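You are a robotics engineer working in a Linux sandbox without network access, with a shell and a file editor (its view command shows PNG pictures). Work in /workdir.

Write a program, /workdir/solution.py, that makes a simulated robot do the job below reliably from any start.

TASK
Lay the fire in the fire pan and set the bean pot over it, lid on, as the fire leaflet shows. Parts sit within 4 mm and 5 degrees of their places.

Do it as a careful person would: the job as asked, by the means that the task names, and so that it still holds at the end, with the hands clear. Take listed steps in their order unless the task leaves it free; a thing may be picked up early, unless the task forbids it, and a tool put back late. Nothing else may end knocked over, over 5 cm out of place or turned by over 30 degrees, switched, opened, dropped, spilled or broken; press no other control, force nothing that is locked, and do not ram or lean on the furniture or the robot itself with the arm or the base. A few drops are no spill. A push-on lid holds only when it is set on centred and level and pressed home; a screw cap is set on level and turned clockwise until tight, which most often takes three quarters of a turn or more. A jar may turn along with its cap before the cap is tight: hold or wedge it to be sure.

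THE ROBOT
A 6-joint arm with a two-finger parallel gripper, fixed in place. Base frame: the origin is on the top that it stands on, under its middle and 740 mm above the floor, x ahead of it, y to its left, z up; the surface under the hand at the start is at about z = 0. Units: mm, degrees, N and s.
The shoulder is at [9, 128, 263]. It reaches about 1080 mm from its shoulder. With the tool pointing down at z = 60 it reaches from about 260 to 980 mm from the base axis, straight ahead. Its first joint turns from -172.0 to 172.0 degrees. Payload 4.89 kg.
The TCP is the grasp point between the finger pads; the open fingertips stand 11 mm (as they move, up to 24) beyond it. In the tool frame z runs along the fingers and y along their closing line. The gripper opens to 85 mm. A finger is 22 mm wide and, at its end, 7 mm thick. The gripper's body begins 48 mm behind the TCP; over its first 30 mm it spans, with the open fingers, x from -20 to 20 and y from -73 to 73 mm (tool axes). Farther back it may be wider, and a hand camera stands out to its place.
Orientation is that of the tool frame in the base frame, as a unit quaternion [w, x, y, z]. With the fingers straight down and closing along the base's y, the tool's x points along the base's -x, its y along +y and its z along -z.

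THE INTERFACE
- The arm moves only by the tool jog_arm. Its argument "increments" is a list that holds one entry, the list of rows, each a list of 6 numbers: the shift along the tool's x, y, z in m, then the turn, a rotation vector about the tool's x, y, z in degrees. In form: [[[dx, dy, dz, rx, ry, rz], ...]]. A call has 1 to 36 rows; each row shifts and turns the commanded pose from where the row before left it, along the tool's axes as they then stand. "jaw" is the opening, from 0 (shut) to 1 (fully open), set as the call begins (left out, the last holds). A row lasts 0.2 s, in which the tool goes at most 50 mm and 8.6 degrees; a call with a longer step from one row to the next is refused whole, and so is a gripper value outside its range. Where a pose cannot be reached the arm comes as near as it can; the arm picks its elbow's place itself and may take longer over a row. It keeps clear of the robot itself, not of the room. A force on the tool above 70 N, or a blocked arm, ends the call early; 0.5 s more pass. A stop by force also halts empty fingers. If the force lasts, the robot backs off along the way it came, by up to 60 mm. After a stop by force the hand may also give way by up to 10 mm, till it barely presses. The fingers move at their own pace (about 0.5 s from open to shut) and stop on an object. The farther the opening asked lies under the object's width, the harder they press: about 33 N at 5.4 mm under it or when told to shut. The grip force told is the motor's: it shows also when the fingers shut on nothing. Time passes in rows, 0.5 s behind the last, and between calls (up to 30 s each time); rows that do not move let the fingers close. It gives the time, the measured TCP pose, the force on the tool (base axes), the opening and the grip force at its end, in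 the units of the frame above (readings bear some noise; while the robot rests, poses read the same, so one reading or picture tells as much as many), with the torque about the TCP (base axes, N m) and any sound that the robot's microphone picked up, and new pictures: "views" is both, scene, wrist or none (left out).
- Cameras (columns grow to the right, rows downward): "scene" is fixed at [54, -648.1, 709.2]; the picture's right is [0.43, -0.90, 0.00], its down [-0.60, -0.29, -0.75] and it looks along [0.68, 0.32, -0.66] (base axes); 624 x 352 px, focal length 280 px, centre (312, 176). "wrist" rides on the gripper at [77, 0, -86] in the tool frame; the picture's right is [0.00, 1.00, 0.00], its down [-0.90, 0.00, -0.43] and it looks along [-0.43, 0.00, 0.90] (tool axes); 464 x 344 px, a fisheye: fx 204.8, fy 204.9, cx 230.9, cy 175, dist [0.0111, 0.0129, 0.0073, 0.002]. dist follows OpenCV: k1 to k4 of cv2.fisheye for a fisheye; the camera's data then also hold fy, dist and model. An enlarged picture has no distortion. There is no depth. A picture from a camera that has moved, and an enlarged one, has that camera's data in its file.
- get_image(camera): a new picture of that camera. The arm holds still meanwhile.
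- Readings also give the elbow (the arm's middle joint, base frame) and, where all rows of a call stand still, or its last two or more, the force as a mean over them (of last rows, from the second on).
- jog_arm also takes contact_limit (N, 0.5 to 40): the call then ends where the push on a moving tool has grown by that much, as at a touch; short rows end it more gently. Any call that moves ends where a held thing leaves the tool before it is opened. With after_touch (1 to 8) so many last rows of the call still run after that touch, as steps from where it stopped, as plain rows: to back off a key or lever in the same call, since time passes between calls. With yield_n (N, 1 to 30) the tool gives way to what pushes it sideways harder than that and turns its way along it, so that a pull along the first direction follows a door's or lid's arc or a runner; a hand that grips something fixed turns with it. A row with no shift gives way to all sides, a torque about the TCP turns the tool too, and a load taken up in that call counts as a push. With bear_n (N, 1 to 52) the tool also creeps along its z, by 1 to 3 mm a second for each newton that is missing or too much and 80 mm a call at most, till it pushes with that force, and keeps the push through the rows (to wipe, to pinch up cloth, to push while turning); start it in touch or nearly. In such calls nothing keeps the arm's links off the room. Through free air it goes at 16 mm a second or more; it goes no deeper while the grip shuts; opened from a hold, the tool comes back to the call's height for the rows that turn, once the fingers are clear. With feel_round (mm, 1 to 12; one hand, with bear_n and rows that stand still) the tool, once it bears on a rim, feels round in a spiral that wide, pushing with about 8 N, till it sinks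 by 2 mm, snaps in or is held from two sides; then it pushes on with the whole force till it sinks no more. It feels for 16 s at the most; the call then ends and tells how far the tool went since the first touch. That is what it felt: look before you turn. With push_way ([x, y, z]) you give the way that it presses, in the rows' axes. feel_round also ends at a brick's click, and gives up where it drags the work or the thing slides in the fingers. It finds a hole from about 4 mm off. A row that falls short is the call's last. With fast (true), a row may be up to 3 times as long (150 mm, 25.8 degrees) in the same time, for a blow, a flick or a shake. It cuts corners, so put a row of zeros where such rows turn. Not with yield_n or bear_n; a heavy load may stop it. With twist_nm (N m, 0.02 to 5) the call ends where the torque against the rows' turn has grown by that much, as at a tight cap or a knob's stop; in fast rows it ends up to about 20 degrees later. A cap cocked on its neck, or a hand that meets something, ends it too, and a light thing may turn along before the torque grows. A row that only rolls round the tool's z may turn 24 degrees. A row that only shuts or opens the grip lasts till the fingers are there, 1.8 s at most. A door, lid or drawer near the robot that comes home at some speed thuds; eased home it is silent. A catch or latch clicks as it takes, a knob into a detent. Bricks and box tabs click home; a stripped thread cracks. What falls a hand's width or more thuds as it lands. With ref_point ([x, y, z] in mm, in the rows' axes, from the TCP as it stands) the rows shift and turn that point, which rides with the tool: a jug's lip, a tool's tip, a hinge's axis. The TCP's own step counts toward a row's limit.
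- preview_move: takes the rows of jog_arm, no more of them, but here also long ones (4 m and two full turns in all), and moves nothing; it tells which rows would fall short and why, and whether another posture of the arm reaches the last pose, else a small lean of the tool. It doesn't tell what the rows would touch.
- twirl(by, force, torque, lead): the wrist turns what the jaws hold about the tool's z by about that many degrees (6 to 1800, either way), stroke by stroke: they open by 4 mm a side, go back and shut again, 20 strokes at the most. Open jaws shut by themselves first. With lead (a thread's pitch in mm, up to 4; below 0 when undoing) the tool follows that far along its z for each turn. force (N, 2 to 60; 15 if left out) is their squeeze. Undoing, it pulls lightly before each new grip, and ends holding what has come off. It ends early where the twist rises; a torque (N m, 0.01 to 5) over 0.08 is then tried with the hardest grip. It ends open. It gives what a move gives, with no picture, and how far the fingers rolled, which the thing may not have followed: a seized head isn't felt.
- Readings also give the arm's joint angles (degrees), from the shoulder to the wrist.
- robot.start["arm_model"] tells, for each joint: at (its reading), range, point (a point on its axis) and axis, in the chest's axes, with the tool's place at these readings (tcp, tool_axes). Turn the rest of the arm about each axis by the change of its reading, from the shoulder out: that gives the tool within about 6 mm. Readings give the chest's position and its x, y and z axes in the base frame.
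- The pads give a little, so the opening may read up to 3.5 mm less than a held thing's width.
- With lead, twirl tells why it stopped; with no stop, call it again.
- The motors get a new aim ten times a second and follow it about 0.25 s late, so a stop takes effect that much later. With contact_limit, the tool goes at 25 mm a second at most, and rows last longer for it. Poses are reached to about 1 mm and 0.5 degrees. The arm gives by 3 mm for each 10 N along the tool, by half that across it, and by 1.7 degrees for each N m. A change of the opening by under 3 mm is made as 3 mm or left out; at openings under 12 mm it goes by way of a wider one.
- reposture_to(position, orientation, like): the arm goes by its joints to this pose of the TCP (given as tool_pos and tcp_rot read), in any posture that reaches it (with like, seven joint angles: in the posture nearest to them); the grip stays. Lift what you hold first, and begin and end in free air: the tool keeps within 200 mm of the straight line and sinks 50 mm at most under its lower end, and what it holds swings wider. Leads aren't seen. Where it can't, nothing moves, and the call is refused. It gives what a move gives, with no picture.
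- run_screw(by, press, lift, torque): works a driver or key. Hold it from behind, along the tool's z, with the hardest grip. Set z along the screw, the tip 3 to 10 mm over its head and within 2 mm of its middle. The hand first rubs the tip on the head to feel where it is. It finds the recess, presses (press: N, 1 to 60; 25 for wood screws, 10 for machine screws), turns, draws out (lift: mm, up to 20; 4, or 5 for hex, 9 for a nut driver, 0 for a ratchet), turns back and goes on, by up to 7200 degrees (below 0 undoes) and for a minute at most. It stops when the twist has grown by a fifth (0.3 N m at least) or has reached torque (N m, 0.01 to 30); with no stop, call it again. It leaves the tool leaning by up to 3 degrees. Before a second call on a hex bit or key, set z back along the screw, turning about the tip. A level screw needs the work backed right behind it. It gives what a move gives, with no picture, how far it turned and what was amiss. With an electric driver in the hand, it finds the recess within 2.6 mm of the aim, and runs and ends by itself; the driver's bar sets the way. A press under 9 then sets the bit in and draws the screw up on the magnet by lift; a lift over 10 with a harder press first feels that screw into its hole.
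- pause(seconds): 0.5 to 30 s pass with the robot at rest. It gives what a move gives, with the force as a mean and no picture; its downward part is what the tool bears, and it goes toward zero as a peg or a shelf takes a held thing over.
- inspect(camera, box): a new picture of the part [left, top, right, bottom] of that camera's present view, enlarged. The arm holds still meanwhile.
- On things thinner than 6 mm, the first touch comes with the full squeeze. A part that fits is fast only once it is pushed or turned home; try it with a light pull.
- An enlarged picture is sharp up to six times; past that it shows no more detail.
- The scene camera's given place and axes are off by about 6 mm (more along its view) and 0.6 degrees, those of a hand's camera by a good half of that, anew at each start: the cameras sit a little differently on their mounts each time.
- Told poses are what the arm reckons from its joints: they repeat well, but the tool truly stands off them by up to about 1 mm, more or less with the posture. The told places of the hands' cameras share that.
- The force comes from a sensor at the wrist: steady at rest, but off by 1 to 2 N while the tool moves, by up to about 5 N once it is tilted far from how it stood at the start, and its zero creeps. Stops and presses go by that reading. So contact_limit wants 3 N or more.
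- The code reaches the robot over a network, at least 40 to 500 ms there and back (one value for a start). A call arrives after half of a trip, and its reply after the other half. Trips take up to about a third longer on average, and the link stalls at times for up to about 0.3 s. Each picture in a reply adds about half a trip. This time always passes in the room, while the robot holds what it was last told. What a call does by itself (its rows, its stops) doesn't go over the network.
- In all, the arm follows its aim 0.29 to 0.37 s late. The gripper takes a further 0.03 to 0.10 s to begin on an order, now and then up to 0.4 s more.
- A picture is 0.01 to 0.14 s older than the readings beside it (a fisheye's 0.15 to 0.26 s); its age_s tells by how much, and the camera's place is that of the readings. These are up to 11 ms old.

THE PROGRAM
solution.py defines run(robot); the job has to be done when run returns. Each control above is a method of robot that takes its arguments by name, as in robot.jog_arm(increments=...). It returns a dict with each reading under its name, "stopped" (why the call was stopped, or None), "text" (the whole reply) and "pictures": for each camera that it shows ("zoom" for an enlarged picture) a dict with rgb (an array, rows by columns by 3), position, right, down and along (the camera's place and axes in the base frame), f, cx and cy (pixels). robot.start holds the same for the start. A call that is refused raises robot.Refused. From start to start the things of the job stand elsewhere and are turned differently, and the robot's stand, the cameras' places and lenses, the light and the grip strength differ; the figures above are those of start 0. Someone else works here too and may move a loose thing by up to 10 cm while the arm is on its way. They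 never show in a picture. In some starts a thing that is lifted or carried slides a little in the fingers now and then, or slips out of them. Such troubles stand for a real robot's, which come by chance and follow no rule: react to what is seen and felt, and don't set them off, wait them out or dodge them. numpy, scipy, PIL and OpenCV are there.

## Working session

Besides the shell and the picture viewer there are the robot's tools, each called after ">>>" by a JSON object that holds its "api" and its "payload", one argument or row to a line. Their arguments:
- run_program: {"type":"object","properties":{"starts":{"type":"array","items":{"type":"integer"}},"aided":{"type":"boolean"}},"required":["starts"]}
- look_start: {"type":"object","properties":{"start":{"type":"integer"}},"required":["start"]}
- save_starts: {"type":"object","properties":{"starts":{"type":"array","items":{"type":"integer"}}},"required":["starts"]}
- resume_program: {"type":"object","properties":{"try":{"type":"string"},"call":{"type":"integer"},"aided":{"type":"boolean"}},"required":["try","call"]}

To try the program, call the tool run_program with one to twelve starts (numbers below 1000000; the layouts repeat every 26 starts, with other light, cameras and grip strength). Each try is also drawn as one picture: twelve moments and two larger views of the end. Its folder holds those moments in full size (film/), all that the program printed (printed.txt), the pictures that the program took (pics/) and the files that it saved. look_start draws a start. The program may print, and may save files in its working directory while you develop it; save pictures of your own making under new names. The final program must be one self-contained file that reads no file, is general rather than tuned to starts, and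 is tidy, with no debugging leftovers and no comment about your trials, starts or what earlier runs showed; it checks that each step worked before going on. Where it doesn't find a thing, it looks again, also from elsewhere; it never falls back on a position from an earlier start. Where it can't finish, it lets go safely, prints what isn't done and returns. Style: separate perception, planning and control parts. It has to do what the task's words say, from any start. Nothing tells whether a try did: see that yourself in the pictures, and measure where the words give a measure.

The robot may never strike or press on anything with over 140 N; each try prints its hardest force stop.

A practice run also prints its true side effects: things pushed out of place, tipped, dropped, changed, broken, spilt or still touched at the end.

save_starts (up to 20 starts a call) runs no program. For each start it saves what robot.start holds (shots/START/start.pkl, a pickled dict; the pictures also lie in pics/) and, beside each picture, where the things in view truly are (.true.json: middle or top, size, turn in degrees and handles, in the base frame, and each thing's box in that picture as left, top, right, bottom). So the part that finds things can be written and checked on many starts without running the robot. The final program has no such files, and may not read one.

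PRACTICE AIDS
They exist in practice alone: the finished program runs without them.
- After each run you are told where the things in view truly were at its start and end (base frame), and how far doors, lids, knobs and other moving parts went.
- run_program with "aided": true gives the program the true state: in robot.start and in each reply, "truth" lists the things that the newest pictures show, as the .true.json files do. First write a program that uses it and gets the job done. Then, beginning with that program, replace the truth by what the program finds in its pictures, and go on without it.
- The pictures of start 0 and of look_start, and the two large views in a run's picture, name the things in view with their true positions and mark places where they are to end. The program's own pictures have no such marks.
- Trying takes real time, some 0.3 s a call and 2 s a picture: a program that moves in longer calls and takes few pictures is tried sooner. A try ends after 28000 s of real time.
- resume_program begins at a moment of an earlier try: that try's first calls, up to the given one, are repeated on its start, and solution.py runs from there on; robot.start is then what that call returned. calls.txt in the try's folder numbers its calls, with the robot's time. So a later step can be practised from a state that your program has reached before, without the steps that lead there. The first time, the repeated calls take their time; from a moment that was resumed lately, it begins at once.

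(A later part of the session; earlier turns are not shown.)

```bash
cd /workdir && cat src/38_scene.py src/50_arm.py
```

```text
def find_in_hand(held, view, others):
    """Where a held part sits in the fingers, in the tool frame, and how well the picture bears that out.

    Most often it sits as it did; else it has slid or turned between the pads.
    """
    hand = view.hand.pose
    frame, guess = hand @ shift(z=PINCH_DEPTH), held.moved(hand)
    sag = np.array([1.0, 1.5, 1.5, 7.0, 2.0, 2.0]) * (held.shape in (RING, POT))
    tries = []
    for along, down, pitch in ((1, 0.7, 0.4), (4, 4, 7), (4, 3, 30), (14, 12, 24), (60, 1, 1)):
        spread = np.hypot(sag, (along, 0.9, down, 0.5, pitch, 0.4))
        start = search(guess, [view], others, spread, frame)
        thing = fit(start, [view], others, np.minimum(spread, 2), frame=frame)
        tries.append((thing, merit(thing, [view], others) - 0.05 * min(len(tries), 2)))
        if max(share for _, share in tries) > 0.82:
            break
    thing, share = max(tries, key=lambda pair: pair[1])
    return thing.moved(inverse(hand)), share


class Scene:
    """What is known of the things on the table."""

    # In mm and degrees; the rest of the task's tolerance is left for errors of sight.
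    WELL_LAID, STILL_IN_PLACE = (2.3, 2.5), (3.3, 4.0)
    LARGEST_FIRST = (GRATE, RING, POT, LID, STICK, STARTER, LEG)

    def __init__(self, mat, steps):
        self.mat, self.steps, self.pan = mat, steps, None
        self.fixtures, self.loose = [Thing(PEDESTAL, np.eye(4))], []
        self.shunned = []       # spaces that the hand keeps out of
        self.traces = []        # parts as they lay before they were taken or lost from sight
        self.suspects = []      # things that the fixed camera has once failed to show

    @property
    def built(self):
        return [step.part for step in self.steps if step.part]

    @property
    def parts(self):
        return self.loose + self.built

    @property
    def next_step(self):
        return next((step for step in self.steps if not step.part), None)

    def things(self, *without):
        return [thing for thing in [self.pan, *self.fixtures, *self.parts] if thing and thing not in without]

    def lacking(self, kind):
        """How many parts of a kind are neither laid nor known to lie about."""
        return sum(step.kind is kind for step in self.steps) - sum(part.shape is kind for part in self.parts)

    @property
    def any_lacking(self):
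        return len(self.parts) < len(self.steps)

    def forget(self, part):
        self.traces = [part, *(other for other in self.traces if other is not part)]
        self.loose = [other for other in self.loose if other is not part]
        for step in self.steps:
            step.part = None if step.part is part else step.part

    def over_pan(self, points, margin=0.0):
        return abs(apply(inverse(self.pan.pose), points)[:, :2]).max(axis=1) < PAN.high[0] + margin

    def hindrances(self, step):
        """The parts that have to go before a step: those astray in the pan and those laid out of turn."""
        strays = [part for part in self.loose if self.over_pan(part.points, -2).any()]
        return strays + [later.part for later in self.steps
                         if later.part and later.tier > step.tier and later.kind is not LEG]

    def burdens(self, part):
        """The parts that lie on or over a part."""
        swept = np.vstack([part.points + Z * rise for rise in range(5, 40, 8)])
        return [other for other in self.parts
                if other is not part and other.middle[2] > part.middle[2] and other.nearest(swept, 1.0) < -1.5]

    def find_pan(self, views):
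        """Find the pan, or measure it anew. Where it has been moved, all that stands in it has gone along."""
        if self.pan:
            pan = copy.copy(self.pan)
            found = [(pan, self._remeasure(pan, views, self.things(self.pan), unseen=1.0))]
        if not self.pan or found[0][1] < 0.5:
            found = [*(found if self.pan else []), *detect(PAN, 1, views, self.fixtures, self.mat, least=0.4)]
        along = yaw_of(self.mat.pose)
        for seen in surest(found, [])[:1]:
            pose = level(*seen.position[:2], MAT_TOP, along + wrap(yaw_of(seen.pose) - along, 90))
            for part in self.built:
                part.pose = pose @ inverse(self.pan.pose) @ part.pose
            if not self.pan or gap(pose, self.pan.pose)[0] > 0.01:
                self.pan = Thing(PAN, pose)
        return self.pan

    def trace_mat(self, views):
        """Find the mat's edges closely, and keep clear of the leaflet that stands behind the pan."""
        for spread in ((70, 25, 0.1, 0.01, 0.01, 3), (10, 5, 0.1, 0.01, 0.01, 0.6)):
            self.mat = search(self.mat, views, self.things(), spread, self.mat.pose)
        self.mat = fit(self.mat, views, self.things(), (5, 5, 0.1, 0.01, 0.01, 1))
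        x, y, _ = apply(inverse(self.mat.pose), self.pan.position)
        behind = shift(x) @ turn(Z * 180 * (y < 0)) @ shift(y=MAT_SIZE[1] / 2 + 35)
        self.shunned = [Thing(LEAFLET_SPACE, self.mat.pose @ behind)]

    def confirm(self, part, views):
        """Measure a loose part anew. Tells whether the last of the pictures still shows it there."""
        others = self.things(part)
        thing, share = settle(part.shape, part.pose, views, others, 5.0, known=True)
        if share < 0.85 and part.shape is not LEG:
            thing, share = max((thing, share), locate(part.shape, part.pose, views, others, self.mat),
                               key=lambda pair: pair[1])
        if len(views) > 1:
            thing, share = settle(part.shape, thing.pose, views[-1:], others, 3.0, known=True)
        if share < 0.5 or part.shape is STICK and support(thing, views[-1:], others, ends=True)[0] < 0.25:
            return False
        part.pose = thing.pose
        return True

    def update(self, views):
        """Measure anew the parts that the pictures show, and look in them for all that lack or are in doubt."""
        self.find_pan(views)
        laid, present = [step for step in self.steps if step.part], self.parts
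        for (finder, sure), kind in itertools.product(((detect, 0.75), (rummage, 0.45)), self.LARGEST_FIRST):
            doubted = [part for part in self.parts
                       if part.shape is kind and self._remeasure(part, views, self.things(part), unseen=1.0) < sure]
            found = self._likely_places(kind, views, doubted, present) if doubted or self.lacking(kind) else []
            for part in doubted:
                self.forget(part)
            if count := self.lacking(kind):
                sought = LEG_IN_HOLDER if kind is LEG and finder is detect else kind
                found += finder(sought, count, views, self.things(), self.mat)
                for part in surest(found, self.parts)[:count]:
                    self._add(part, views)
        for step in self.steps:
            self._sort_out(step, self.STILL_IN_PLACE if step in laid else self.WELL_LAID)

    def _remeasure(self, thing, views, others, unseen):
        """Move a thing to where it shows clearly better, if anywhere; gives its merit, or `unseen` if it hardly shows."""
        views = [view for view in views if view.shows(thing.points[::5], others).mean() > 0.15]
        if support(thing, views, others)[1] < 60:
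            return unseen
        before = merit(thing, views, others)
        seen, share = settle(thing.shape, thing.pose, views, others, 6.0, known=True)
        if share > max(0.45, before + 0.1):
            thing.pose, before = seen.pose, share
        return before

    def _likely_places(self, kind, views, doubted, present):
        """Parts where they were last known, where they once lay and where they belong, as (thing, merit)."""
        goals = [Thing(kind, self.goal(step)) for step in self.steps
                 if step.kind is kind and not step.part and step.tier <= self.next_step.tier]
        found = []
        for part in [*doubted, *(trace for trace in self.traces if trace.shape is kind and trace not in self.parts), *goals]:
            share = self._remeasure(part, views, self.things(part), unseen=0.6 * (part in present))
            if share > (0.3 if part in present else 0.5):
                found.append((part, share + 0.06 * (part in present)))
        return found

    def _add(self, part, views):
        if part.shape is LEG_IN_HOLDER:
            self.fixtures.append(Thing(HOLDER, part.pose))
            part = Thing(LEG, part.pose)
        self.loose.append(part)
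        if part.shape is RING and tilt_of(part.pose) < 1 and abs(part.position[2] - MAT_TOP - REST_HEIGHT) < 1:
            rests = [Thing(RING_RESTS, part.pose @ quarter @ shift(z=-REST_HEIGHT)) for quarter in QUARTERS[:2]]
            self.fixtures.append(max(rests, key=lambda thing: support(thing, views, self.things())[0]))

    def _sort_out(self, step, limits):
        """Count a step as done if one of the parts is in its place, and else as open."""
        if step.part:
            self.loose.append(step.part)
        step.part = next((part for part in self.loose
                          if part.shape is step.kind and self.in_place(step, part, limits)), None)
        self.loose = [part for part in self.loose if part is not step.part]

    def undisturbed(self, view, others):
        """Whether the fixed camera shows the pan and the laid parts still there, as far as it shows them."""
        def missing(thing):
            around = [*others, *self.things(thing)]
            return support(thing, [view], around)[1] >= 60 and merit(thing, [view], around) < 0.4

        suspects = [thing for thing in [self.pan, *self.built] if thing not in self.suspects and missing(thing)]
        self.suspects += suspects
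        return not suspects

    def goal(self, step):
        """Where a step's part belongs; the ring and the lid go by the parts that bear them."""
        goal, bearers = self.pan.pose @ step.place, self.bearers(step)
        if bearers and step.kind in (RING, LID):
            goal[:2, 3] = np.mean([apply(bearer.pose, Z * bearer.shape.high[2]) for bearer in bearers], axis=0)[:2]
        return goal

    def bearers(self, step):
        """The things that a step's part has to fit into or over."""
        if step.kind is GRATE:
            return [self.pan]
        if step.kind is LEG:
            return [Thing(SOCKET, self.pan.pose @ step.place)]
        return [part for part in self.built if part.shape is {RING: LEG, LID: POT}.get(step.kind)]

    def check(self, step, part, view):
        """Measure a part that has just been set down; if it lies true, it counts as laid."""
        guess = level(*part.position[:2], self.goal(step)[2, 3], yaw_of(part.pose))
        seen, share = settle(step.kind, guess, [view], self.things(part), 4.0, known=True)
        if share < 0.75:
            seen, share = max((seen, share), settle(step.kind, guess, [view], self.things(part), 12.0),
                              key=lambda pair: pair[1])
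        part.pose = seen.pose
        if share > 0.5:
            self._sort_out(step, self.WELL_LAID)
        return step.part is part

    def in_place(self, step, part, limits):
        error = inverse(self.goal(step)) @ part.pose
        spin = abs(wrap(yaw_of(error), step.kind.period)) if step.kind.period else 0.0
        return np.linalg.norm(error[:3, 3]) < limits[0] and max(spin, tilt_of(error)) < limits[1]

    def drift(self, step, view, held):
        """How far beside their known places a step's bearers show in a picture."""
        total, weight = np.zeros(3), 8.0
        for bearer in self.bearers(step):
            others = [held, *self.things(bearer, self.pan)]
            seen = search(bearer, [view], others, (2.5, 2.5, 0.1, 0.01, 0.01, 0.01))
            seen = fit(seen, [view], others, (1.5, 1.5, 0.1, 0.01, 0.01, 0.01))
            share, count = support(seen, [view], others)
            if share > 0.5:
                total, weight = total + (seen.position - bearer.position) * share * count, weight + share * count
        return shift(*(total / max(weight - 8, 8))[:2])


# ======================================================================================
# Control
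# ======================================================================================

class Trouble(Exception):
    """A step went otherwise than planned."""


class NoWay(Trouble):
    """The hand can't be brought to a pose."""


class Disturbed(Trouble):
    """The pan, or something in it, is no longer where it was."""

    def __init__(self):
        super().__init__("the pan or a part in it has been moved")


class Dropped(Trouble):
    """The held part has left the fingers."""


class Arm:
    """Moves the tool through poses and keeps the readings."""

    FULL_OPENING, MOST_ROWS = 85.0, 36
    STICTION = np.repeat([0.5, 0.25], 3)

    def __init__(self, robot):
        self.robot, self.mounts = robot, {"wrist": np.eye(4), "scene": np.eye(4)}
        self.kinematics = Kinematics(robot.start)
        self._read(robot.start)
        self.aim = self.pose
        self.first_views = {camera: View(robot.start["pictures"][camera], self.hand, mount)
                            for camera, mount in self.mounts.items()}
        self.eye = apply(inverse(self.pose), self.first_views["wrist"].eye)

    def _read(self, reply):
        w, x, y, z = reply["tcp_rot"]
        self.pose = shift(*reply["tool_pos"])
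        self.pose[:3, :3] = Rotation.from_quat([x, y, z, w]).as_matrix()
        self.opening = float(np.clip(reply["grip_width"], 0, self.FULL_OPENING))
        self.reply = reply

    @property
    def hand(self):
        return Thing(hand_shape(round(self.opening)), self.pose)

    def _rows(self, poses):
        steps = [inverse(a) @ b for a, b in zip([self.aim, *poses], poses)]
        return [[[*map(float, step[:3, 3] / 1000), *map(float, rotation_vector(step))] for step in steps]]

    def follow(self, poses, **options):
        """Go through the poses, one row each. Tells whether the arm got to the last of them."""
        for first in range(0, len(poses), self.MOST_ROWS):
            part = poses[first:first + self.MOST_ROWS]
            self._read(self.robot.jog_arm(increments=self._rows(part), **options))
            if self.reply["stopped"] or "out of reach" in self.reply["text"]:
                on_row = "row's line" in self.reply["text"]
                self.aim = self._stopping_point([self.aim, *part]) if on_row else self.pose
                if "left the tool" in self.reply["text"]:
                    raise Dropped("it slipped out of the fingers")
                return False
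            self.aim = part[-1]
        return True

    def _stopping_point(self, poses):
        """The pose on the way through `poses` at which the arm has stopped, or its own if it has left that way."""
        best = (2.5, self.pose)
        for a, b in zip(poses, poses[1:]):
            whole, done = step_of(inverse(a) @ b), step_of(inverse(a) @ self.pose)
            done_of_row = whole * np.clip(whole @ done / max(whole @ whole, 1e-9), 0, 1)
            if np.linalg.norm(done - done_of_row) < best[0]:
                best = np.linalg.norm(done - done_of_row), a @ nudge(done_of_row)
        return best[1]

    def reaches(self, goals):
        """Whether the arm can follow a route; near its limits it is asked."""
        poses = self.kinematics.path([self.aim, *goals])
        if min(map(self.kinematics.leeway, poses)) > 30:
            return True
        some = poses[::-(1 + len(poses) // self.MOST_ROWS)][::-1]
        return not self.robot.preview_move(increments=self._rows(some)).get("would fall short")

    def go(self, *goals, pace=45.0, **options):
        return self.follow(self.kinematics.path([self.aim, *goals], pace), **options)

    def trued(self, goal):
        """The aim that brings the tool to a pose near its present one, for all that the arm sags."""
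        error = step_of(inverse(self.aim) @ self.pose)
        return goal @ inverse(nudge(error - np.clip(error, -self.STICTION, self.STICTION)))

    def set_opening(self, opening):
        return self.follow([self.aim], jaw=opening / self.FULL_OPENING)

    def come_to_rest(self):
        """The hand's camera lags behind the readings, so its pictures are true only after a short rest."""
        self._read(self.robot.pause(seconds=0.5))

    def wide_view(self):
        self.come_to_rest()
        return View(self.robot.get_image(camera="wrist")["pictures"]["wrist"], self.hand, self.mounts["wrist"])

    def zoom(self, box, camera="wrist"):
        self.come_to_rest()
        picture = self.robot.inspect(camera=camera, box=[int(value) for value in box])["pictures"]["zoom"]
        return View(picture, self.hand, self.mounts[camera])

    def view(self, points, camera="wrist", margin=10.0):
        """A picture that is enlarged as far as it still takes in the points."""
        wide = self.first_views[camera]
        if camera == "wrist":
            points = apply(wide.hand.pose @ inverse(self.pose), points)
        height, width = wide.colour.shape[:2]
        pixels = np.clip(wide.project(points), 0, (width, height))
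        low, high = pixels.min(axis=0) - margin, pixels.max(axis=0) + margin
        if camera == "wrist" and (high - low).max() > 300:
            return self.wide_view()
        half = np.clip((high - low).max() / 2, 38, 125)
        middle = np.clip((low + high) / 2, half, (width - half, height - half))
        return self.zoom([*(middle - half), *(middle + half)], camera)
```

```bash
cd /workdir && cat src/40_kin.py
```

```text
# ======================================================================================
# Planning
# ======================================================================================

DOWN = turn(Y * 180)
HOVER = 45.0        # how far back from a grip the hand looks, and lets off after it
SHOVE_OPENING = 50
TRAVEL_FLOOR = 75.0     # nothing is carried lower than this, in case a part has been moved unseen


class Kinematics:
    """Which poses the arm reaches in the posture that it starts in, and the ways between them."""

    ELBOW_RANGE, WRIST_RADIUS, ROLL_LIMIT, LIMB_RADIUS = (14.0, 158.5), 200.0, 170.0, 60.0

    def __init__(self, start):
        model = start["arm_model"]
        points, axes = np.array(model["point"]), np.array(model["axis"])
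        wrist = points[6] + axes[6] * ((points[5] - points[6]) @ axes[6])
        self.shoulder = points[0] + start["chest position"]
        self.upper, self.fore, self.link = (np.linalg.norm(np.cross(b - a, axes[1])) for a, b in
                                            ((points[1], points[3]), (points[3], points[4]), (points[4], wrist)))
        self.offset = (wrist - points[0]) @ axes[1]
        self.length = np.linalg.norm(model["tcp"] - wrist)

    def outward(self, point):
        return unit((point - self.shoulder) * (1, 1, 0))

    def _wrist(self, pose):
        """The wrist's middle from the shoulder, the elbow's axis and the direction of the wrist's link."""
        wrist = pose[:3, 3] - self.length * pose[:3, 2] - self.shoulder
        swing = np.arctan2(wrist[1], wrist[0]) - np.arcsin(min(1, self.offset / max(np.hypot(*wrist[:2]), 1e-6)))
        side = np.array([-np.sin(swing), np.cos(swing), 0])
        return wrist, side, unit(np.cross(pose[:3, 2], side))

    def joints(self, pose):
        """The wrist's distance from the base axis, the elbow's bend and the hand's roll."""
        wrist, side, link = self._wrist(pose)
        span = np.linalg.norm(wrist - self.offset * side - self.link * link)
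        bend = (span ** 2 - self.upper ** 2 - self.fore ** 2) / (2 * self.upper * self.fore)
        roll = np.arctan2(link @ pose[:3, 1], -link @ pose[:3, 0])
        return np.hypot(*wrist[:2]), np.degrees(np.arccos(np.clip(bend, -1, 1))), np.degrees(roll)

    def upper_arm(self, pose):
        side = self._wrist(pose)[1]
        return Thing(UPPER_ARM, level(*self.shoulder, np.degrees(np.arctan2(-side[0], side[1]))))

    def limbs(self, pose):
        """Points along the middle of the wrist's three housings."""
        wrist, side, link = self._wrist(pose)
        knee = wrist - self.link * link
        corners = np.array([wrist + 40 * pose[:3, 2], wrist, knee, knee - (self.offset + 20) * side])
        return self.shoulder + np.linspace(corners[:-1], corners[1:], 5).reshape(-1, 3)

    def body(self, pose, elbow):
        """The arm without the hand, roughly, as things that may hide something."""
        limbs = self.limbs(pose)
        balls = [Round(z - 70, z + 70, 70, at=(x, y)) for x, y, z in [*limbs[::2], *np.linspace(limbs[-1], elbow, 8)]]
        return [self.upper_arm(pose), Thing(Shape(balls, grain=140.0), np.eye(4))]

    def leeway(self, pose):
        """How far the pose lies within the arm's limits, roughly in degrees; negative if it is out of reach."""
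        radius, bend, roll = self.joints(pose)
        low, high = self.ELBOW_RANGE
        return min((radius - self.WRIST_RADIUS) / 2, bend - low, 2 * (high - bend), self.ROLL_LIMIT - abs(roll))

    def path(self, poses, pace=45.0):
        """Straight ways from pose to pose in steps of one row, turning the way that the wrist allows."""
        steps = []
        for a, b in zip(poses, poses[1:]):
            change = b @ inverse(a)
            yaw = yaw_of(change)
            lean = rotation_vector(change @ turn(Z * -yaw))
            yaw += 360 * round((self.joints(a)[2] - self.joints(b)[2] - yaw) / 360)
            offset = b[:3, 3] - a[:3, 3]
            swing = np.hypot(yaw, np.linalg.norm(lean))
            count = int(np.ceil(max(np.linalg.norm(offset) / pace, swing / 8.0) - 1e-3))
            for share in np.arange(1, count + 1) / max(count, 1):
                pose = turn(lean * share) @ turn(Z * yaw * share) @ a
                pose[:3, 3] = a[:3, 3] + offset * share
                steps.append(pose)
        return steps or [poses[-1]]


@dataclass(frozen=True, eq=False)
class Grip:
    """The tool's pose in a part's frame, the part's width there, and the opening to come with."""
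    pose: np.ndarray
    width: float
    opening: int
    cost: float
    grounded: bool = False      # the part is so flat that the fingertips have to feel for the mat

    def seated(self, pose):
        """How a part at `pose` in the tool frame sits once the pads have centred it and set it true to their faces."""
        pinch = shift(z=PINCH_DEPTH)
        slip = step_of(inverse(pinch) @ pose @ self.pose @ pinch) * (1, 0, 1, 0, 1, 0)
        return pinch @ nudge(slip) @ inverse(pinch) @ inverse(self.pose)


def _pinches(frame, width, floor, leans, plays=(10, 5), inset=8.0, cost=0.0, grounded=False):
    """Grips that close along the y of `frame`, `inset` mm behind the fingertips, which stay above `floor`."""
    for flip, lean, play in itertools.product((0, 180), sorted({*leans, *np.negative(leans)}), plays):
        dip = inset * np.cos(np.radians(lean)) + 11 * abs(np.sin(np.radians(lean)))
        pose = shift(z=max(0, floor + dip - frame[2, 3])) @ frame @ turn(Z * flip) @ DOWN @ turn(Y * lean)
        yield Grip(pose @ shift(z=inset - finger_reach(width)), width, round(width + 2 * play),
                   cost + 0.2 * (plays[0] - play), grounded)


def _ring_pinches(raised_leans, flat_leans, cost=0.0):
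    """Grips on the ring's rim: for when the fingertips can reach below it, and for when it lies flat."""
    for spin in _spins(90, 360):
        yield from _pinches(spin @ shift(y=42), 17.5, -5, raised_leans, (7, 4), cost=cost)
        yield from _pinches(spin @ shift(y=42), 17.5, 2, flat_leans, (7, 4), cost=cost + 12, grounded=True)


def _shaft_pinches(places, slants, cants=(0,)):
    """Grips on the shaft of a leg that lies or leans. With one that slants to its foot it can be stood up."""
    for along, cant, (floor, cost) in itertools.product(places, cants, ((-6, 6), (-3, 9))):
        for grip in _pinches(shift(along), 12, floor, slants, (8, 4, 2.5), cost=cost + abs(along) / 20 + abs(cant) / 8):
            yield replace(grip, pose=inverse(LYING) @ turn(X * cant) @ grip.pose)


def _spins(step, end=180):
    return [turn(Z * angle) for angle in range(0, end, step)]


@lru_cache(maxsize=None)
def grips(kind):
    """The grips that hold a part well enough to lay it."""
    if kind is GRATE:
        sets = [_pinches(turn(Z * 90), 69.5, 2.5, (0, 10, 20), plays=(4,))]
    elif kind is STARTER:
        sets = [_pinches(spin @ shift(z=-3), STARTER_SIDE, -11, (0, 15, 30, 45), (10, 5, 3)) for spin in _spins(90)]
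    elif kind is STICK:
        sets = [_pinches(shift(x), STICK_SIDE, -5.5, (0, 10, 20, 30, 40), (9, 5, 3), cost=abs(x) / 25)
                for x in (0, -16, 16, -32, 32, -40, 40)]
    elif kind is LEG:
        sets = [_pinches(spin @ shift(z=COLLAR_TOP - 2), 20, 0, (0, 15), (8, 5), inset=16) for spin in _spins(30)]
        sets.append(grip for grip in _shaft_pinches((0, 12, 24), (35, 45, 55)) if grip.pose[2, 2] < 0)
    elif kind is RING:
        sets = [_ring_pinches((0, 8, 16, 20, 24), (0, 10))]
    elif kind is POT:
        sets = [_pinches(spin @ shift(y=47.5), 4.5, 38, (0, 10, 20), plays=(7,)) for spin in _spins(15, 360)]
    else:
        sets = [_pinches(spin @ shift(z=KNOB_TOP - 8), 21.6, 18, (0, 15, 30, 40, 50)) for spin in _spins(15)]
    return [grip for each in sets for grip in each if Thing(kind, inverse(grip.pose)).nearest(
        hand_shape(grip.opening).points, 5.0) > 1]


@lru_cache(maxsize=None)
def makeshift_grips(kind):
    """Also the shallow, canted and steeply leaning grips, which do for moving a part out of a tight spot."""
    if kind is RING:
        return [*grips(kind), *_ring_pinches((30, 36), (17, 24, 32, 40), cost=20)]
    if kind is LEG:
        return [*grips(kind), *_shaft_pinches((0, -18, 18, -36, -52), (0, 20, 40), (0, -15, 15, -30, 30))]
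    if kind not in (STICK, STARTER):
        return grips(kind)
    half, found = kind.high[2], []
    frames = [shift(x) for x in (0, -25, 25, -50, 50)] if kind is STICK else _spins(90)
    for frame, cant, depth in itertools.product(frames, (0, -10, 10, -20, 20), (14.5, 11.5, 8, 4.5)):
        cost = abs(frame[0, 3]) / 25 + abs(cant) / 5 + 40 / depth
        for grip in _pinches(frame, 2 * half, half - depth, (0, 15, 30), (7, 4), cost=cost):
            pose = frame @ turn(X * cant) @ inverse(frame) @ grip.pose
            tips = apply(pose, [(0, side * half, finger_reach(2 * half)) for side in (-1, 1)])
            if tips[:, 2].max() < half - 4:
                found.append(Grip(pose, grip.width + abs(cant) / 10, grip.opening + abs(cant) // 3, grip.cost))
    return grips(kind) + found


class Planner:
    """Chooses grips, viewpoints and routes that keep the hand clear of all that is known."""

    def __init__(self, kinematics, scene, eye):
        self.kinematics, self.scene, self.eye = kinematics, scene, eye
        self.mishaps = []       # poses of the tool at which something went wrong

    def distances(self, pose, opening, held=None, without=(), enough=20.0):
        """How near the hand, with what it holds, comes to the table, to the upper arm and to each thing."""
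        points = apply(pose, hand_shape(round(opening)).points)
        if held:
            points = np.vstack([points, apply(pose, held.points)])
        limbs, girth = self.kinematics.limbs(pose), self.kinematics.LIMB_RADIUS
        gaps = [min(points[:, 2].min(), enough), self.kinematics.upper_arm(pose).nearest(points, enough)]
        for thing in [self.scene.mat, *self.scene.shunned, *self.scene.things(*without)]:
            near = points[points[:, 2] < thing.position[2] + thing.shape.radius + enough]
            gaps.append(min(thing.nearest(near, enough), thing.nearest(limbs, enough + girth) - girth))
        return np.array(gaps)

    def _strain(self, pose):
        """The cost of working at a pose: for its lean, for the arm's limits and for what has gone wrong there."""
        leeway = min(self.kinematics.leeway(each) for each in (pose, pose @ shift(z=-HOVER), shift(z=20) @ pose))
        lean = 180 - tilt_of(pose)
        if leeway < 0 or lean > 62:
            return np.inf
        mishaps = sum((np.array(gap(pose, other)) < (12, 12)).all() for other in self.mishaps)
        return lean / 12 + max(0, 12 - leeway) / 4 + abs(self.kinematics.joints(pose)[2]) / 300 + 2 * mishaps

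    def _crowding(self, pose, opening, without):
        """The cost of coming to a grip or leaving it with open fingers, for what stands close by."""
        gaps = 8.0
        for back in (0, HOVER / 2, HOVER):
            gaps = np.minimum(gaps, self.distances(pose @ shift(z=-back), opening, None, without, 8.0))
            if gaps.min() < 1:
                return np.inf
        return ((8 - gaps) ** 2).sum() / 12

    def _placings(self, kind, hold, goal):
        """The tool's poses that put a part at its goal, with their costs; `hold` is the tool in the part's frame."""
        angles = np.arange(0, 360, kind.period or 15) if tilt_of(goal) < 45 else [0]
        poses = [goal @ turn(Z * angle) @ hold for angle in angles]
        return sorted(((self._strain(pose), pose) for pose in poses), key=lambda pair: pair[0])

    def placing(self, held, opening, goal, start):
        """The best pose of the tool for setting down what it holds, or None."""
        roll = self.kinematics.joints(start)[2]
        options = [(strain + min(self._crowding(pose, opening, ()), 30 + self._crowding(shift(z=4) @ pose, opening, ()))
                    + abs(self.kinematics.joints(pose)[2] - roll) / 200, pose)
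                   for strain, pose in self._placings(held.shape, inverse(held.pose), goal) if strain < np.inf]
        cost, pose = min(options, key=lambda pair: pair[0], default=(np.inf, None))
        return pose if cost < np.inf else None

    def grip(self, part, goal, choice=grips, without=()):
        """The best grip with which the part can be both taken and set at its goal, or None."""
        best, without = (np.inf, None), [part, *without]
        options = [(grip.cost + self._strain(part.pose @ grip.pose), grip) for grip in choice(part.shape)]
        for cost, grip in sorted(options, key=lambda pair: pair[0]):
            if cost >= best[0]:
                break
            cost += self._crowding(part.pose @ grip.pose, grip.opening, without)
            for strain, pose in self._placings(part.shape, grip.pose, goal) if cost < best[0] else []:
                if cost + strain < best[0] - 0.1:
                    total = cost + strain + self._crowding(pose, grip.opening, without)
                    best = min(best, (total, grip), key=lambda pair: pair[0])
        return best[1]

    def free_spot(self, part):
        """The nearest place where a part can lie with room around it, in easy reach; or None."""
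        scene, kind, others = self.scene, part.shape, self.scene.things(part)
        for rests in (thing for thing in scene.fixtures if thing.shape is RING_RESTS and kind is RING):
            spot = Thing(RING, rests.pose @ shift(z=REST_HEIGHT))
            if gap(spot.pose, part.pose)[0] > 6 and not any(overlap(spot, other) for other in others):
                return spot.pose
        resting = shift(z=MAT_TOP + 8) @ LYING if kind is LEG else shift(z=MAT_TOP - kind.low[2])
        spots = [scene.mat.pose @ level(x, y, 0, yaw) @ resting
                 for x in range(-380, 381, 20) for y in range(-140, 141, 20) for yaw in (0, 90)]
        spots = [spot for spot in spots if 330 < np.hypot(*(spot[:2, 3] - self.kinematics.shoulder[:2])) < 850]
        spots.sort(key=lambda spot: np.linalg.norm(spot[:3, 3] - part.position))
        for room in (32.0, 20.0, 8.0):
            for spot in spots:
                points = apply(spot, kind.points[::3])
                inside = (abs(apply(inverse(scene.mat.pose), points)[:, :2]) < MAT_SIZE[:2] / 2 - 10).all()
                if (inside and not scene.over_pan(points, 8).any()
                        and all(other.nearest(points, room) >= room for other in others)):
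                    return spot
        return None

    def shove(self, part, spot):
        """The tool's poses before and after one open finger pushes a block to where it can be gripped; or None."""
        half, opening, mat = part.shape.high[2], SHOVE_OPENING, self.scene.mat
        for length, spin in itertools.product((14, 24), _spins(90 if part.shape is STARTER else 180, 360)):
            frame = level(*part.position, yaw_of(part.pose)) @ spin
            moved = part.moved(shift(*frame[:3, 1] * length))
            blocked = any(other.nearest(moved.points, 2.0) < 2 for other in self.scene.things(part))
            if blocked or unrest(moved, mat) > 1 or mat.distance(moved.position[None])[0] > 35:
                continue
            for depth, flip, cant in itertools.product((10, 7, 3.6), (0, 180), (0, 8, 14, 20)):
                tool = frame @ shift(0, -half - 3, half - depth) @ turn(X * cant) @ shift(y=opening / 2)
                tool = tool @ turn(Z * flip) @ DOWN @ shift(z=-finger_reach(opening))
                end = shift(*frame[:3, 1] * (length + 3)) @ tool
                if all(self._strain(pose) + self._crowding(pose, opening, [part]) < np.inf for pose in (tool, end)):
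                    if self.grip(moved, spot, makeshift_grips, [part]):
                        return tool, end, moved.pose
                    break
        return None

    def viewpoint(self, points, attitudes, rays, distance, opening, without=()):
        """A pose from which the camera sees the points along one of the `rays` (tool axes), or None."""
        best, target = (0.0, None), (points.min(axis=0) + points.max(axis=0)) / 2
        for rank, (attitude, ray) in enumerate(itertools.product(attitudes, rays)):
            pose = attitude.copy()
            pose[:3, 3] = target - pose[:3, :3] @ (self.eye + unit(np.array(ray)) * distance)
            if best[0] < 1 - 0.02 * rank and self.kinematics.leeway(pose) > 2:
                hidden = [thing.hides(apply(pose, self.eye), points) for thing in self.scene.things(*without)]
                merit = 1 - np.any(hidden, axis=0).mean() - 0.02 * rank
                if merit > best[0] and self.distances(pose, opening).min() > 15:
                    best = merit, pose
        return best[1]

    def overhead(self, target, yaw):
        """Attitudes of the tool for looking down at a place, the least leaning first."""
        across = np.cross(self.kinematics.outward(target), Z)
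        return [turn(across * lean) @ turn(Z * yaw) @ DOWN for lean in (0, 12, -12, 24, -24, 36, -36)]

    def routes(self, start, goal, opening, held=None):
        """Lists of poses that lead from start to goal over all that stands between, the lowest first."""
        def room(pose):
            return self.distances(pose, opening, held).min()

        def free(poses, margin):
            return all(self.kinematics.leeway(pose) > -4 and room(pose) >= margin
                       for pose in self.kinematics.path(poses, 22.0))

        def climb(end, height):
            outward = self.kinematics.outward(end[:3, 3])
            outward *= np.sign(550 - (end[:3, 3] - self.kinematics.shoulder) @ outward)
            rise = max(0, height - end[2, 3])
            for aside, first in [(0, 0), *itertools.product((40, 80, 120, 160, 200), (0.5, 0))]:
                poses = [shift(*outward * across + Z * rise * up) @ end
                         for across, up in ((0, 0), (0, first), (aside, first), (aside, 1))]
                if free(poses[-1:], 18.0) and free(poses, min(10.0, room(end) - 2)):
                    return poses

        def lowest(pose):
            points = hand_shape(round(opening)).points
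            return apply(pose, np.vstack([points, held.points]) if held else points)[:, 2].min()

        near = gap(start, goal)[0] < 200 or min(lowest(start), lowest(goal)) > TRAVEL_FLOOR
        if near and free([start, goal], min(18.0, room(start) - 1, room(goal) - 1)):
            yield [goal]
        least = TRAVEL_FLOOR + max(pose[2, 3] - lowest(pose) for pose in (start, goal))
        for height in np.arange(least, 460, 25):
            up, down = climb(start, height), climb(goal, height)
            if up and down and free([up[-1], down[-1]], 18.0):
                yield up[1:] + down[::-1]
```

```bash
cd /workdir && cat src/55_job.py
```

```text
class Builder:
    """Carries out the leaflet's steps, checking each one."""

    SURVEY_BOX, SURVEY_RAY = (106, 0, 356, 250), (-0.09, 0, 1)
    MOST_ACTIONS, MOST_TROUBLES_IN_A_ROW = 150, 9
    PROBES = [(0, 0), (0, 0), *[(radius * np.cos(angle), radius * np.sin(angle))
                                for radius in (1.8, 2.8) for angle in np.radians((0, 180, 90, 270)) + radius - 1.8]]

    def __init__(self, robot):
        self.robot, self.arm, self.steps = robot, Arm(robot), leaflet_steps()
        self.scene = self.planner = None
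        self.held = self.grip = None    # the part in the hand, in the tool frame, and the grip on it
        self.pick = self.origin = None  # the poses of the tool and of the part at the last grip
        self.focus = None               # where the work is going on
        self.unsure = False             # whether things may lie otherwise there than is known

    # ---- moving and looking

    def move(self, goal, opening=None):
        """Take the hand to a pose, over whatever is in the way; the fingers change on the way if there is room."""
        arm, planner = self.arm, self.planner
        change = opening is not None and abs(opening - arm.opening) > 1
        early = change and planner.distances(arm.aim, opening).min() > 4
        routes = planner.routes(arm.aim, goal, max(arm.opening, opening * early if change else 0), self.held)
        route = next(filter(arm.reaches, itertools.islice(routes, 6)), None)
        if route is None:
            planner.mishaps.append(goal)
            raise NoWay("there is no clear way for the hand")
        options = {"jaw": opening / arm.FULL_OPENING} if early else {}
        if not arm.go(*route, pace=35.0 if self.held else 45.0, **options):
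            raise Trouble("the arm stopped on its way")
        if change and not early:
            arm.set_opening(opening)

    def move_to_look(self, pose, opening=Arm.FULL_OPENING):
        """Tells whether the camera could be brought to a viewpoint."""
        try:
            if pose is not None:
                self.move(pose, opening)
        except NoWay:
            return False
        return pose is not None

    def look_down(self, target, distance, attitudes, ray=SURVEY_RAY):
        """Bring the camera over a place; tells whether that could be done."""
        return self.move_to_look(self.planner.viewpoint(
            target[None], attitudes, [ray], distance, Arm.FULL_OPENING, self.scene.things(self.scene.fixtures[0])))

    def sweep(self, aside=-20.0, distance=400.0, spin=0.0):
        """Pictures from above, all along the mat."""
        frame = self.scene.mat.pose
        targets = apply(frame, [(x, aside, MAT_TOP) for x in (-280, -90, 100, 290)])
        return [self.arm.zoom(self.SURVEY_BOX) for target in targets
                if self.look_down(target, distance, self.planner.overhead(target, yaw_of(frame) + spin))]

    def study(self, place):
        """Pictures of a place and its surroundings from four sides."""
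        target, views = np.array([*place[:2], 50.0]), []
        around = target + 150 * np.array([X, Y, -X, -Y])
        for spin, side in ((0, 1), (0, -1), (90, -1), (90, 1)):
            attitudes = self.planner.overhead(target, yaw_of(self.scene.mat.pose) + spin)
            if self.look_down(target, 370, attitudes, (-0.1, 0.4 * side, 1)):
                views.append(self.arm.view(around))
        return views

    def side_view(self):
        """A picture of the pan and of what stands in it, from the fixed camera."""
        pan = self.scene.pan
        return self.arm.view(np.vstack([pan.points, pan.position + Z * 220]), "scene", 6.0)

    def undisturbed(self):
        arm, view = self.arm, self.side_view()
        held = [self.held.moved(arm.pose)] if self.held else []
        return self.scene.undisturbed(view, held + arm.kinematics.body(arm.pose, arm.reply["elbow"]))

    def find_workplace(self):
        """Find the mat in the first pictures, or else by looking around."""
        arm = self.arm
        views = list(arm.first_views.values())
        for bearing in (0, -45, 45, None):
            mat = find_mat(views)
            if mat:
                self.scene = Scene(mat, self.steps)
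                self.planner = Planner(arm.kinematics, self.scene, arm.eye)
                return
            if bearing is not None:
                arm.go(turn(Z * bearing) @ shift(550, 0, 450) @ DOWN)
                views.append(arm.wide_view())
        raise Trouble("the mat is nowhere to be seen")

    def survey(self):
        """Find the pan, true the cameras on it, and find the parts."""
        scene = self.scene
        for aside, spin in ((-20, 0), (60, 30), (-60, -30)):
            views = self.sweep(aside, spin=spin)
            if scene.find_pan(views):
                break
        else:
            raise Trouble("the pan is nowhere to be seen")
        middle, along = scene.pan.position + Z * PAN_RIM, turn(Z * yaw_of(scene.pan.pose))
        close = [self.arm.zoom(self.SURVEY_BOX)
                 for spin, lean, distance in ((0, -22, 290), (-120, 0, 190), (0, 0, 190), (120, 0, 190))
                 if self.look_down(middle, distance, [along @ turn(Y * lean) @ turn(Z * spin) @ DOWN])]
        calibrate(scene.pan, [view for view in close + views if view.shows(scene.pan.points).mean() > 0.5])
        scene.trace_mat(views)
        scene.update(views + close[:1])
        if scene.any_lacking:
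            scene.update(self.sweep(40, 360, 25))
        align(self.side_view(), scene.pan, scene.things(scene.pan))

    def look_around(self):
        """See how things lie where the work was going on; look for lost parts in the pan and then everywhere."""
        scene = self.scene
        scene.update(self.study(self.focus))
        if scene.any_lacking and np.linalg.norm((self.focus - scene.pan.position)[:2]) > 60:
            scene.update(self.study(scene.pan.position))
        for aside, distance, spin in ((-20, 400, 0), (50, 360, 30), (-80, 360, -30)):
            if scene.any_lacking:
                scene.update(self.sweep(aside, distance, spin))
        self.unsure = False

    # ---- taking a part

    def confirm(self, part, views):
        if not self.scene.confirm(part, views):
            self.scene.forget(part)
            raise Trouble("it is no longer where it was")

    def examine(self, part, attitudes, opening):
        """Measure a part from close by and somewhat aside; gives the pictures taken."""
        self.focus = part.middle
        rays = [(x, y, 1) for x in (-0.15, -0.4, 0.1) for y in (0.45, -0.45)] + [(-0.15, 0, 1)]
        pose = self.planner.viewpoint(part.points[::7], attitudes, rays, 190 + part.shape.radius, opening, [part])
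        if not self.move_to_look(pose, opening):
            return []
        views = [self.arm.view(part.points)]
        self.confirm(part, views)
        return views

    def take(self, part, grip):
        arm = self.arm
        views = self.examine(part, [part.pose @ grip.pose], grip.opening)
        self.pick = part.pose @ grip.pose
        self.move(self.pick @ shift(z=-HOVER), grip.opening)
        self.confirm(part, [*views, arm.view(part.points)])
        self.pick = part.pose @ grip.pose
        hover, target = arm.trued(self.pick @ shift(z=-HOVER)), arm.trued(self.pick)
        if not arm.go(hover, target, pace=5.0, contact_limit=6.0) and gap(arm.pose, self.pick)[0] > 3:
            arm.go(hover)
            raise Trouble("the fingers met something on their way to it")
        if grip.grounded:
            arm.go(shift(z=-6) @ arm.aim, pace=1.0, contact_limit=3.0)
            arm.go(shift(z=0.7) @ arm.aim)
        hold, self.pick = grip.seated(inverse(arm.pose) @ part.pose), arm.aim
        arm.set_opening(0)
        closed_well = abs(arm.opening - grip.width) < min(4, grip.width / 2)
        if not (closed_well and self.undisturbed()):
            arm.set_opening(grip.opening)
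            arm.go(hover)
            raise Disturbed() if closed_well else Trouble("the fingers did not close on it as they should")
        self.scene.forget(part)
        self.held, self.grip, self.origin = Thing(part.shape, hold), grip, part.pose
        if not arm.go(shift(z=part.shape.entry + 12) @ arm.aim, pace=10.0) and arm.reply["stopped"]:
            raise Trouble("it did not lift")

    def shove(self, part, start, end, result):
        arm = self.arm
        self.move(start @ shift(z=-HOVER), SHOVE_OPENING)
        if arm.go(arm.trued(start), pace=5.0, contact_limit=6.0):
            arm.go(arm.trued(end), pace=3.0, contact_limit=8.0)
            part.pose = result
        arm.go(shift(z=HOVER) @ arm.aim, pace=12.0)
        self.unsure = True

    def clear(self, parts):
        """Move one of these parts to a better place, or else one that lies on or next to them."""
        scene, planner = self.scene, self.planner
        near = [other for other in scene.loose if other not in parts
                and any(other.nearest(part.points, 30.0) < 30 for part in parts)]
        for group in (parts, near):
            free = sorted((part for part in group if not scene.burdens(part)), key=lambda part: -part.middle[2])
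            spots = [(part, spot) for part in free if (spot := planner.free_spot(part)) is not None]
            for part, spot in spots:
                if grip := planner.grip(part, spot, makeshift_grips):
                    self.take(part, grip)
                    return self.set_aside(spot)
            for part, spot in spots:
                if part.shape in (STICK, STARTER) and (plan := planner.shove(part, spot)):
                    return self.shove(part, *plan)
        self.focus = parts[0].middle
        raise Trouble("no grip on it is free")

    # ---- setting it down

    def sight(self, step):
        """Measure the held part and its place in one picture; gives the place."""
        arm, scene = self.arm, self.scene
        if arm.opening < min(self.grip.width / 2, self.grip.width - 3.5):
            raise Dropped("the fingers have shut on nothing")
        goal = scene.goal(step)
        view = arm.view(np.vstack([self.held.moved(arm.pose).points, apply(goal, step.kind.points)]))
        held, share = find_in_hand(self.held, view, scene.things())
        if share < 0.35:
            raise Trouble("it can't be made out in the fingers")
        self.held = held
        return scene.drift(step, view, held.moved(arm.pose)) @ goal

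    def lower(self, place, beyond):
        """Go down until the held part touches; tells how far over `place` the tool then is."""
        arm = self.arm
        arm.go(shift(z=-beyond) @ arm.trued(place), pace=1.5, contact_limit=4.0)
        return arm.pose[2, 3] - place[2, 3]

    def release(self):
        """Let go and draw back; gives the part as it was left."""
        arm = self.arm
        part, self.held = self.held.moved(arm.pose), None
        self.scene.loose.append(part)
        arm.set_opening(self.grip.opening)
        arm.go(arm.aim @ shift(z=-HOVER), pace=12.0)
        return part

    def approach(self, goal, height):
        """Bring the held part over a goal; gives the turn about the goal's z at which it will lie there."""
        place = self.planner.placing(self.held, self.grip.opening, goal, self.arm.aim)
        if place is None:
            raise Trouble("there is no room for the hand at its place")
        self.move(shift(z=height) @ place)
        self.focus = goal[:3, 3]
        return inverse(goal) @ place @ self.held.pose

    def set_aside(self, spot):
        spin = self.approach(spot, 15)
        self.lower(spot @ spin @ inverse(self.held.pose), 12)
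        self.release().pose = spot @ spin

    def put_back(self):
        """Return the held part to where it was taken from."""
        arm = self.arm
        self.move(shift(z=self.held.shape.entry + 12) @ self.pick)
        arm.go(shift(z=-4) @ self.pick, pace=2.5, contact_limit=4.0)
        self.release().pose = self.origin

    def line_up(self, step):
        """Bring the held part over its place, again if it has shifted in the fingers; gives its pose for there."""
        for _ in range(3):
            held, spin = self.held, self.approach(self.scene.goal(step), step.kind.entry + 25)
            if not self.undisturbed():
                raise Disturbed()
            goal = self.sight(step)
            if (np.array(gap(held.pose, self.held.pose)) < (12, 7)).all():
                return goal, spin
        raise Trouble("it does not keep still in the fingers")

    def lay(self, step):
        """Set the held part in its place. One that does not go in is lifted and tried again, a little aside."""
        arm, entry = self.arm, step.kind.entry
        goal, spin = self.line_up(step)
        for probe in self.PROBES if entry else self.PROBES[:1]:
            arm.go(arm.trued(shift(z=entry + 9) @ goal @ spin @ inverse(self.held.pose)), pace=8.0, contact_limit=10.0)
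            goal = self.sight(step)
            place = shift(*probe) @ goal @ spin @ inverse(self.held.pose)
            arm.go(arm.trued(shift(z=entry + 4) @ place), pace=8.0, contact_limit=10.0)
            proud = self.lower(place, 6)
            if proud < (min(0.55 * entry, 6) if entry else 9):
                break
            arm.go(shift(z=entry + 9 - min(proud, entry)) @ arm.aim, pace=5.0)
        else:
            raise Trouble("it does not go into its place")
        aside = (place - arm.pose)[:2, 3]
        if not entry and np.linalg.norm(aside) > 1.2:
            arm.go(shift(z=4) @ arm.aim, shift(*aside, 4) @ arm.aim, pace=4.0)
            arm.go(shift(z=-10) @ arm.aim, pace=1.5, contact_limit=4.0)
        part = self.release()
        if not self.scene.check(step, part, arm.view(part.points)):
            raise Trouble("it does not lie true")

    # ---- the whole job

    def advance(self, step):
        """Lay a step's part, or first clear away one thing that hinders that."""
        scene = self.scene
        wanted = [part for part in scene.loose if part.shape is step.kind]
        hindrances = scene.hindrances(step)
        if len(hindrances) == 1 and hindrances[0] in wanted:
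            wanted = hindrances
        elif hindrances:
            return self.clear(hindrances)
        if not wanted:
            raise Trouble("it is nowhere to be seen")
        for part in sorted(wanted, key=lambda part: gap(part.pose, scene.pan.pose)[0]):
            if not scene.burdens(part) and (grip := self.planner.grip(part, scene.goal(step))):
                self.take(part, grip)
                return self.lay(step)
        self.clear(wanted)

    def all_in_place(self):
        """Look the finished work over, the last time with the hand drawn well clear."""
        scene = self.scene
        self.focus = scene.pan.position
        views = self.study(self.focus)
        self.arm.go(shift(z=40) @ self.arm.aim)
        scene.update(views)
        self.unsure = not self.undisturbed()
        return not (scene.next_step or self.unsure)

    def take_note(self, trouble):
        self.unsure = True
        if isinstance(trouble, Disturbed):
            self.focus = self.scene.pan.position
        elif self.pick is not None:
            self.planner.mishaps.append(self.pick)
        if isinstance(trouble, Dropped):
            self.focus, self.held = self.arm.pose[:3, 3], None

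    def build(self):
        """Work until all is in place. Raises the last trouble if the work doesn't get on."""
        self.find_workplace()
        self.survey()
        self.focus, troubles, most_laid = self.scene.pan.position, 0, 0
        for _ in range(self.MOST_ACTIONS):
            try:
                if self.held:
                    self.put_back()
                elif self.unsure:
                    self.look_around()
                elif self.scene.next_step:
                    self.advance(self.scene.next_step)
                elif self.all_in_place():
                    return
            except (Trouble, self.robot.Refused) as trouble:
                self.take_note(trouble)
                troubles += 1
                if troubles >= self.MOST_TROUBLES_IN_A_ROW:
                    raise
            if len(self.scene.built) > most_laid:
                troubles, most_laid = 0, len(self.scene.built)
        raise Trouble("the work does not get on")

    def let_go(self):
        """Set down whatever is held, straight below, and draw the hand back."""
        arm = self.arm
        with contextlib.suppress(Trouble, self.robot.Refused):
            if self.held:
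                drop = self.held.moved(arm.pose).points[:, 2].min()
                arm.go(shift(z=-drop) @ arm.aim, pace=5.0, contact_limit=4.0)
                self.release()
            arm.go(shift(z=60) @ arm.aim, contact_limit=10.0)


def run(robot):
    builder = Builder(robot)
    try:
        builder.build()
    except (Trouble, robot.Refused) as trouble:
        builder.let_go()
        undone = [step.name for step in builder.steps if not step.part]
        print(f"Stopped: {trouble}. Not done: {', '.join(undone) or 'the last check'}.")
    else:
        print("The fire is laid and the pot stands over it, lid on.")
```

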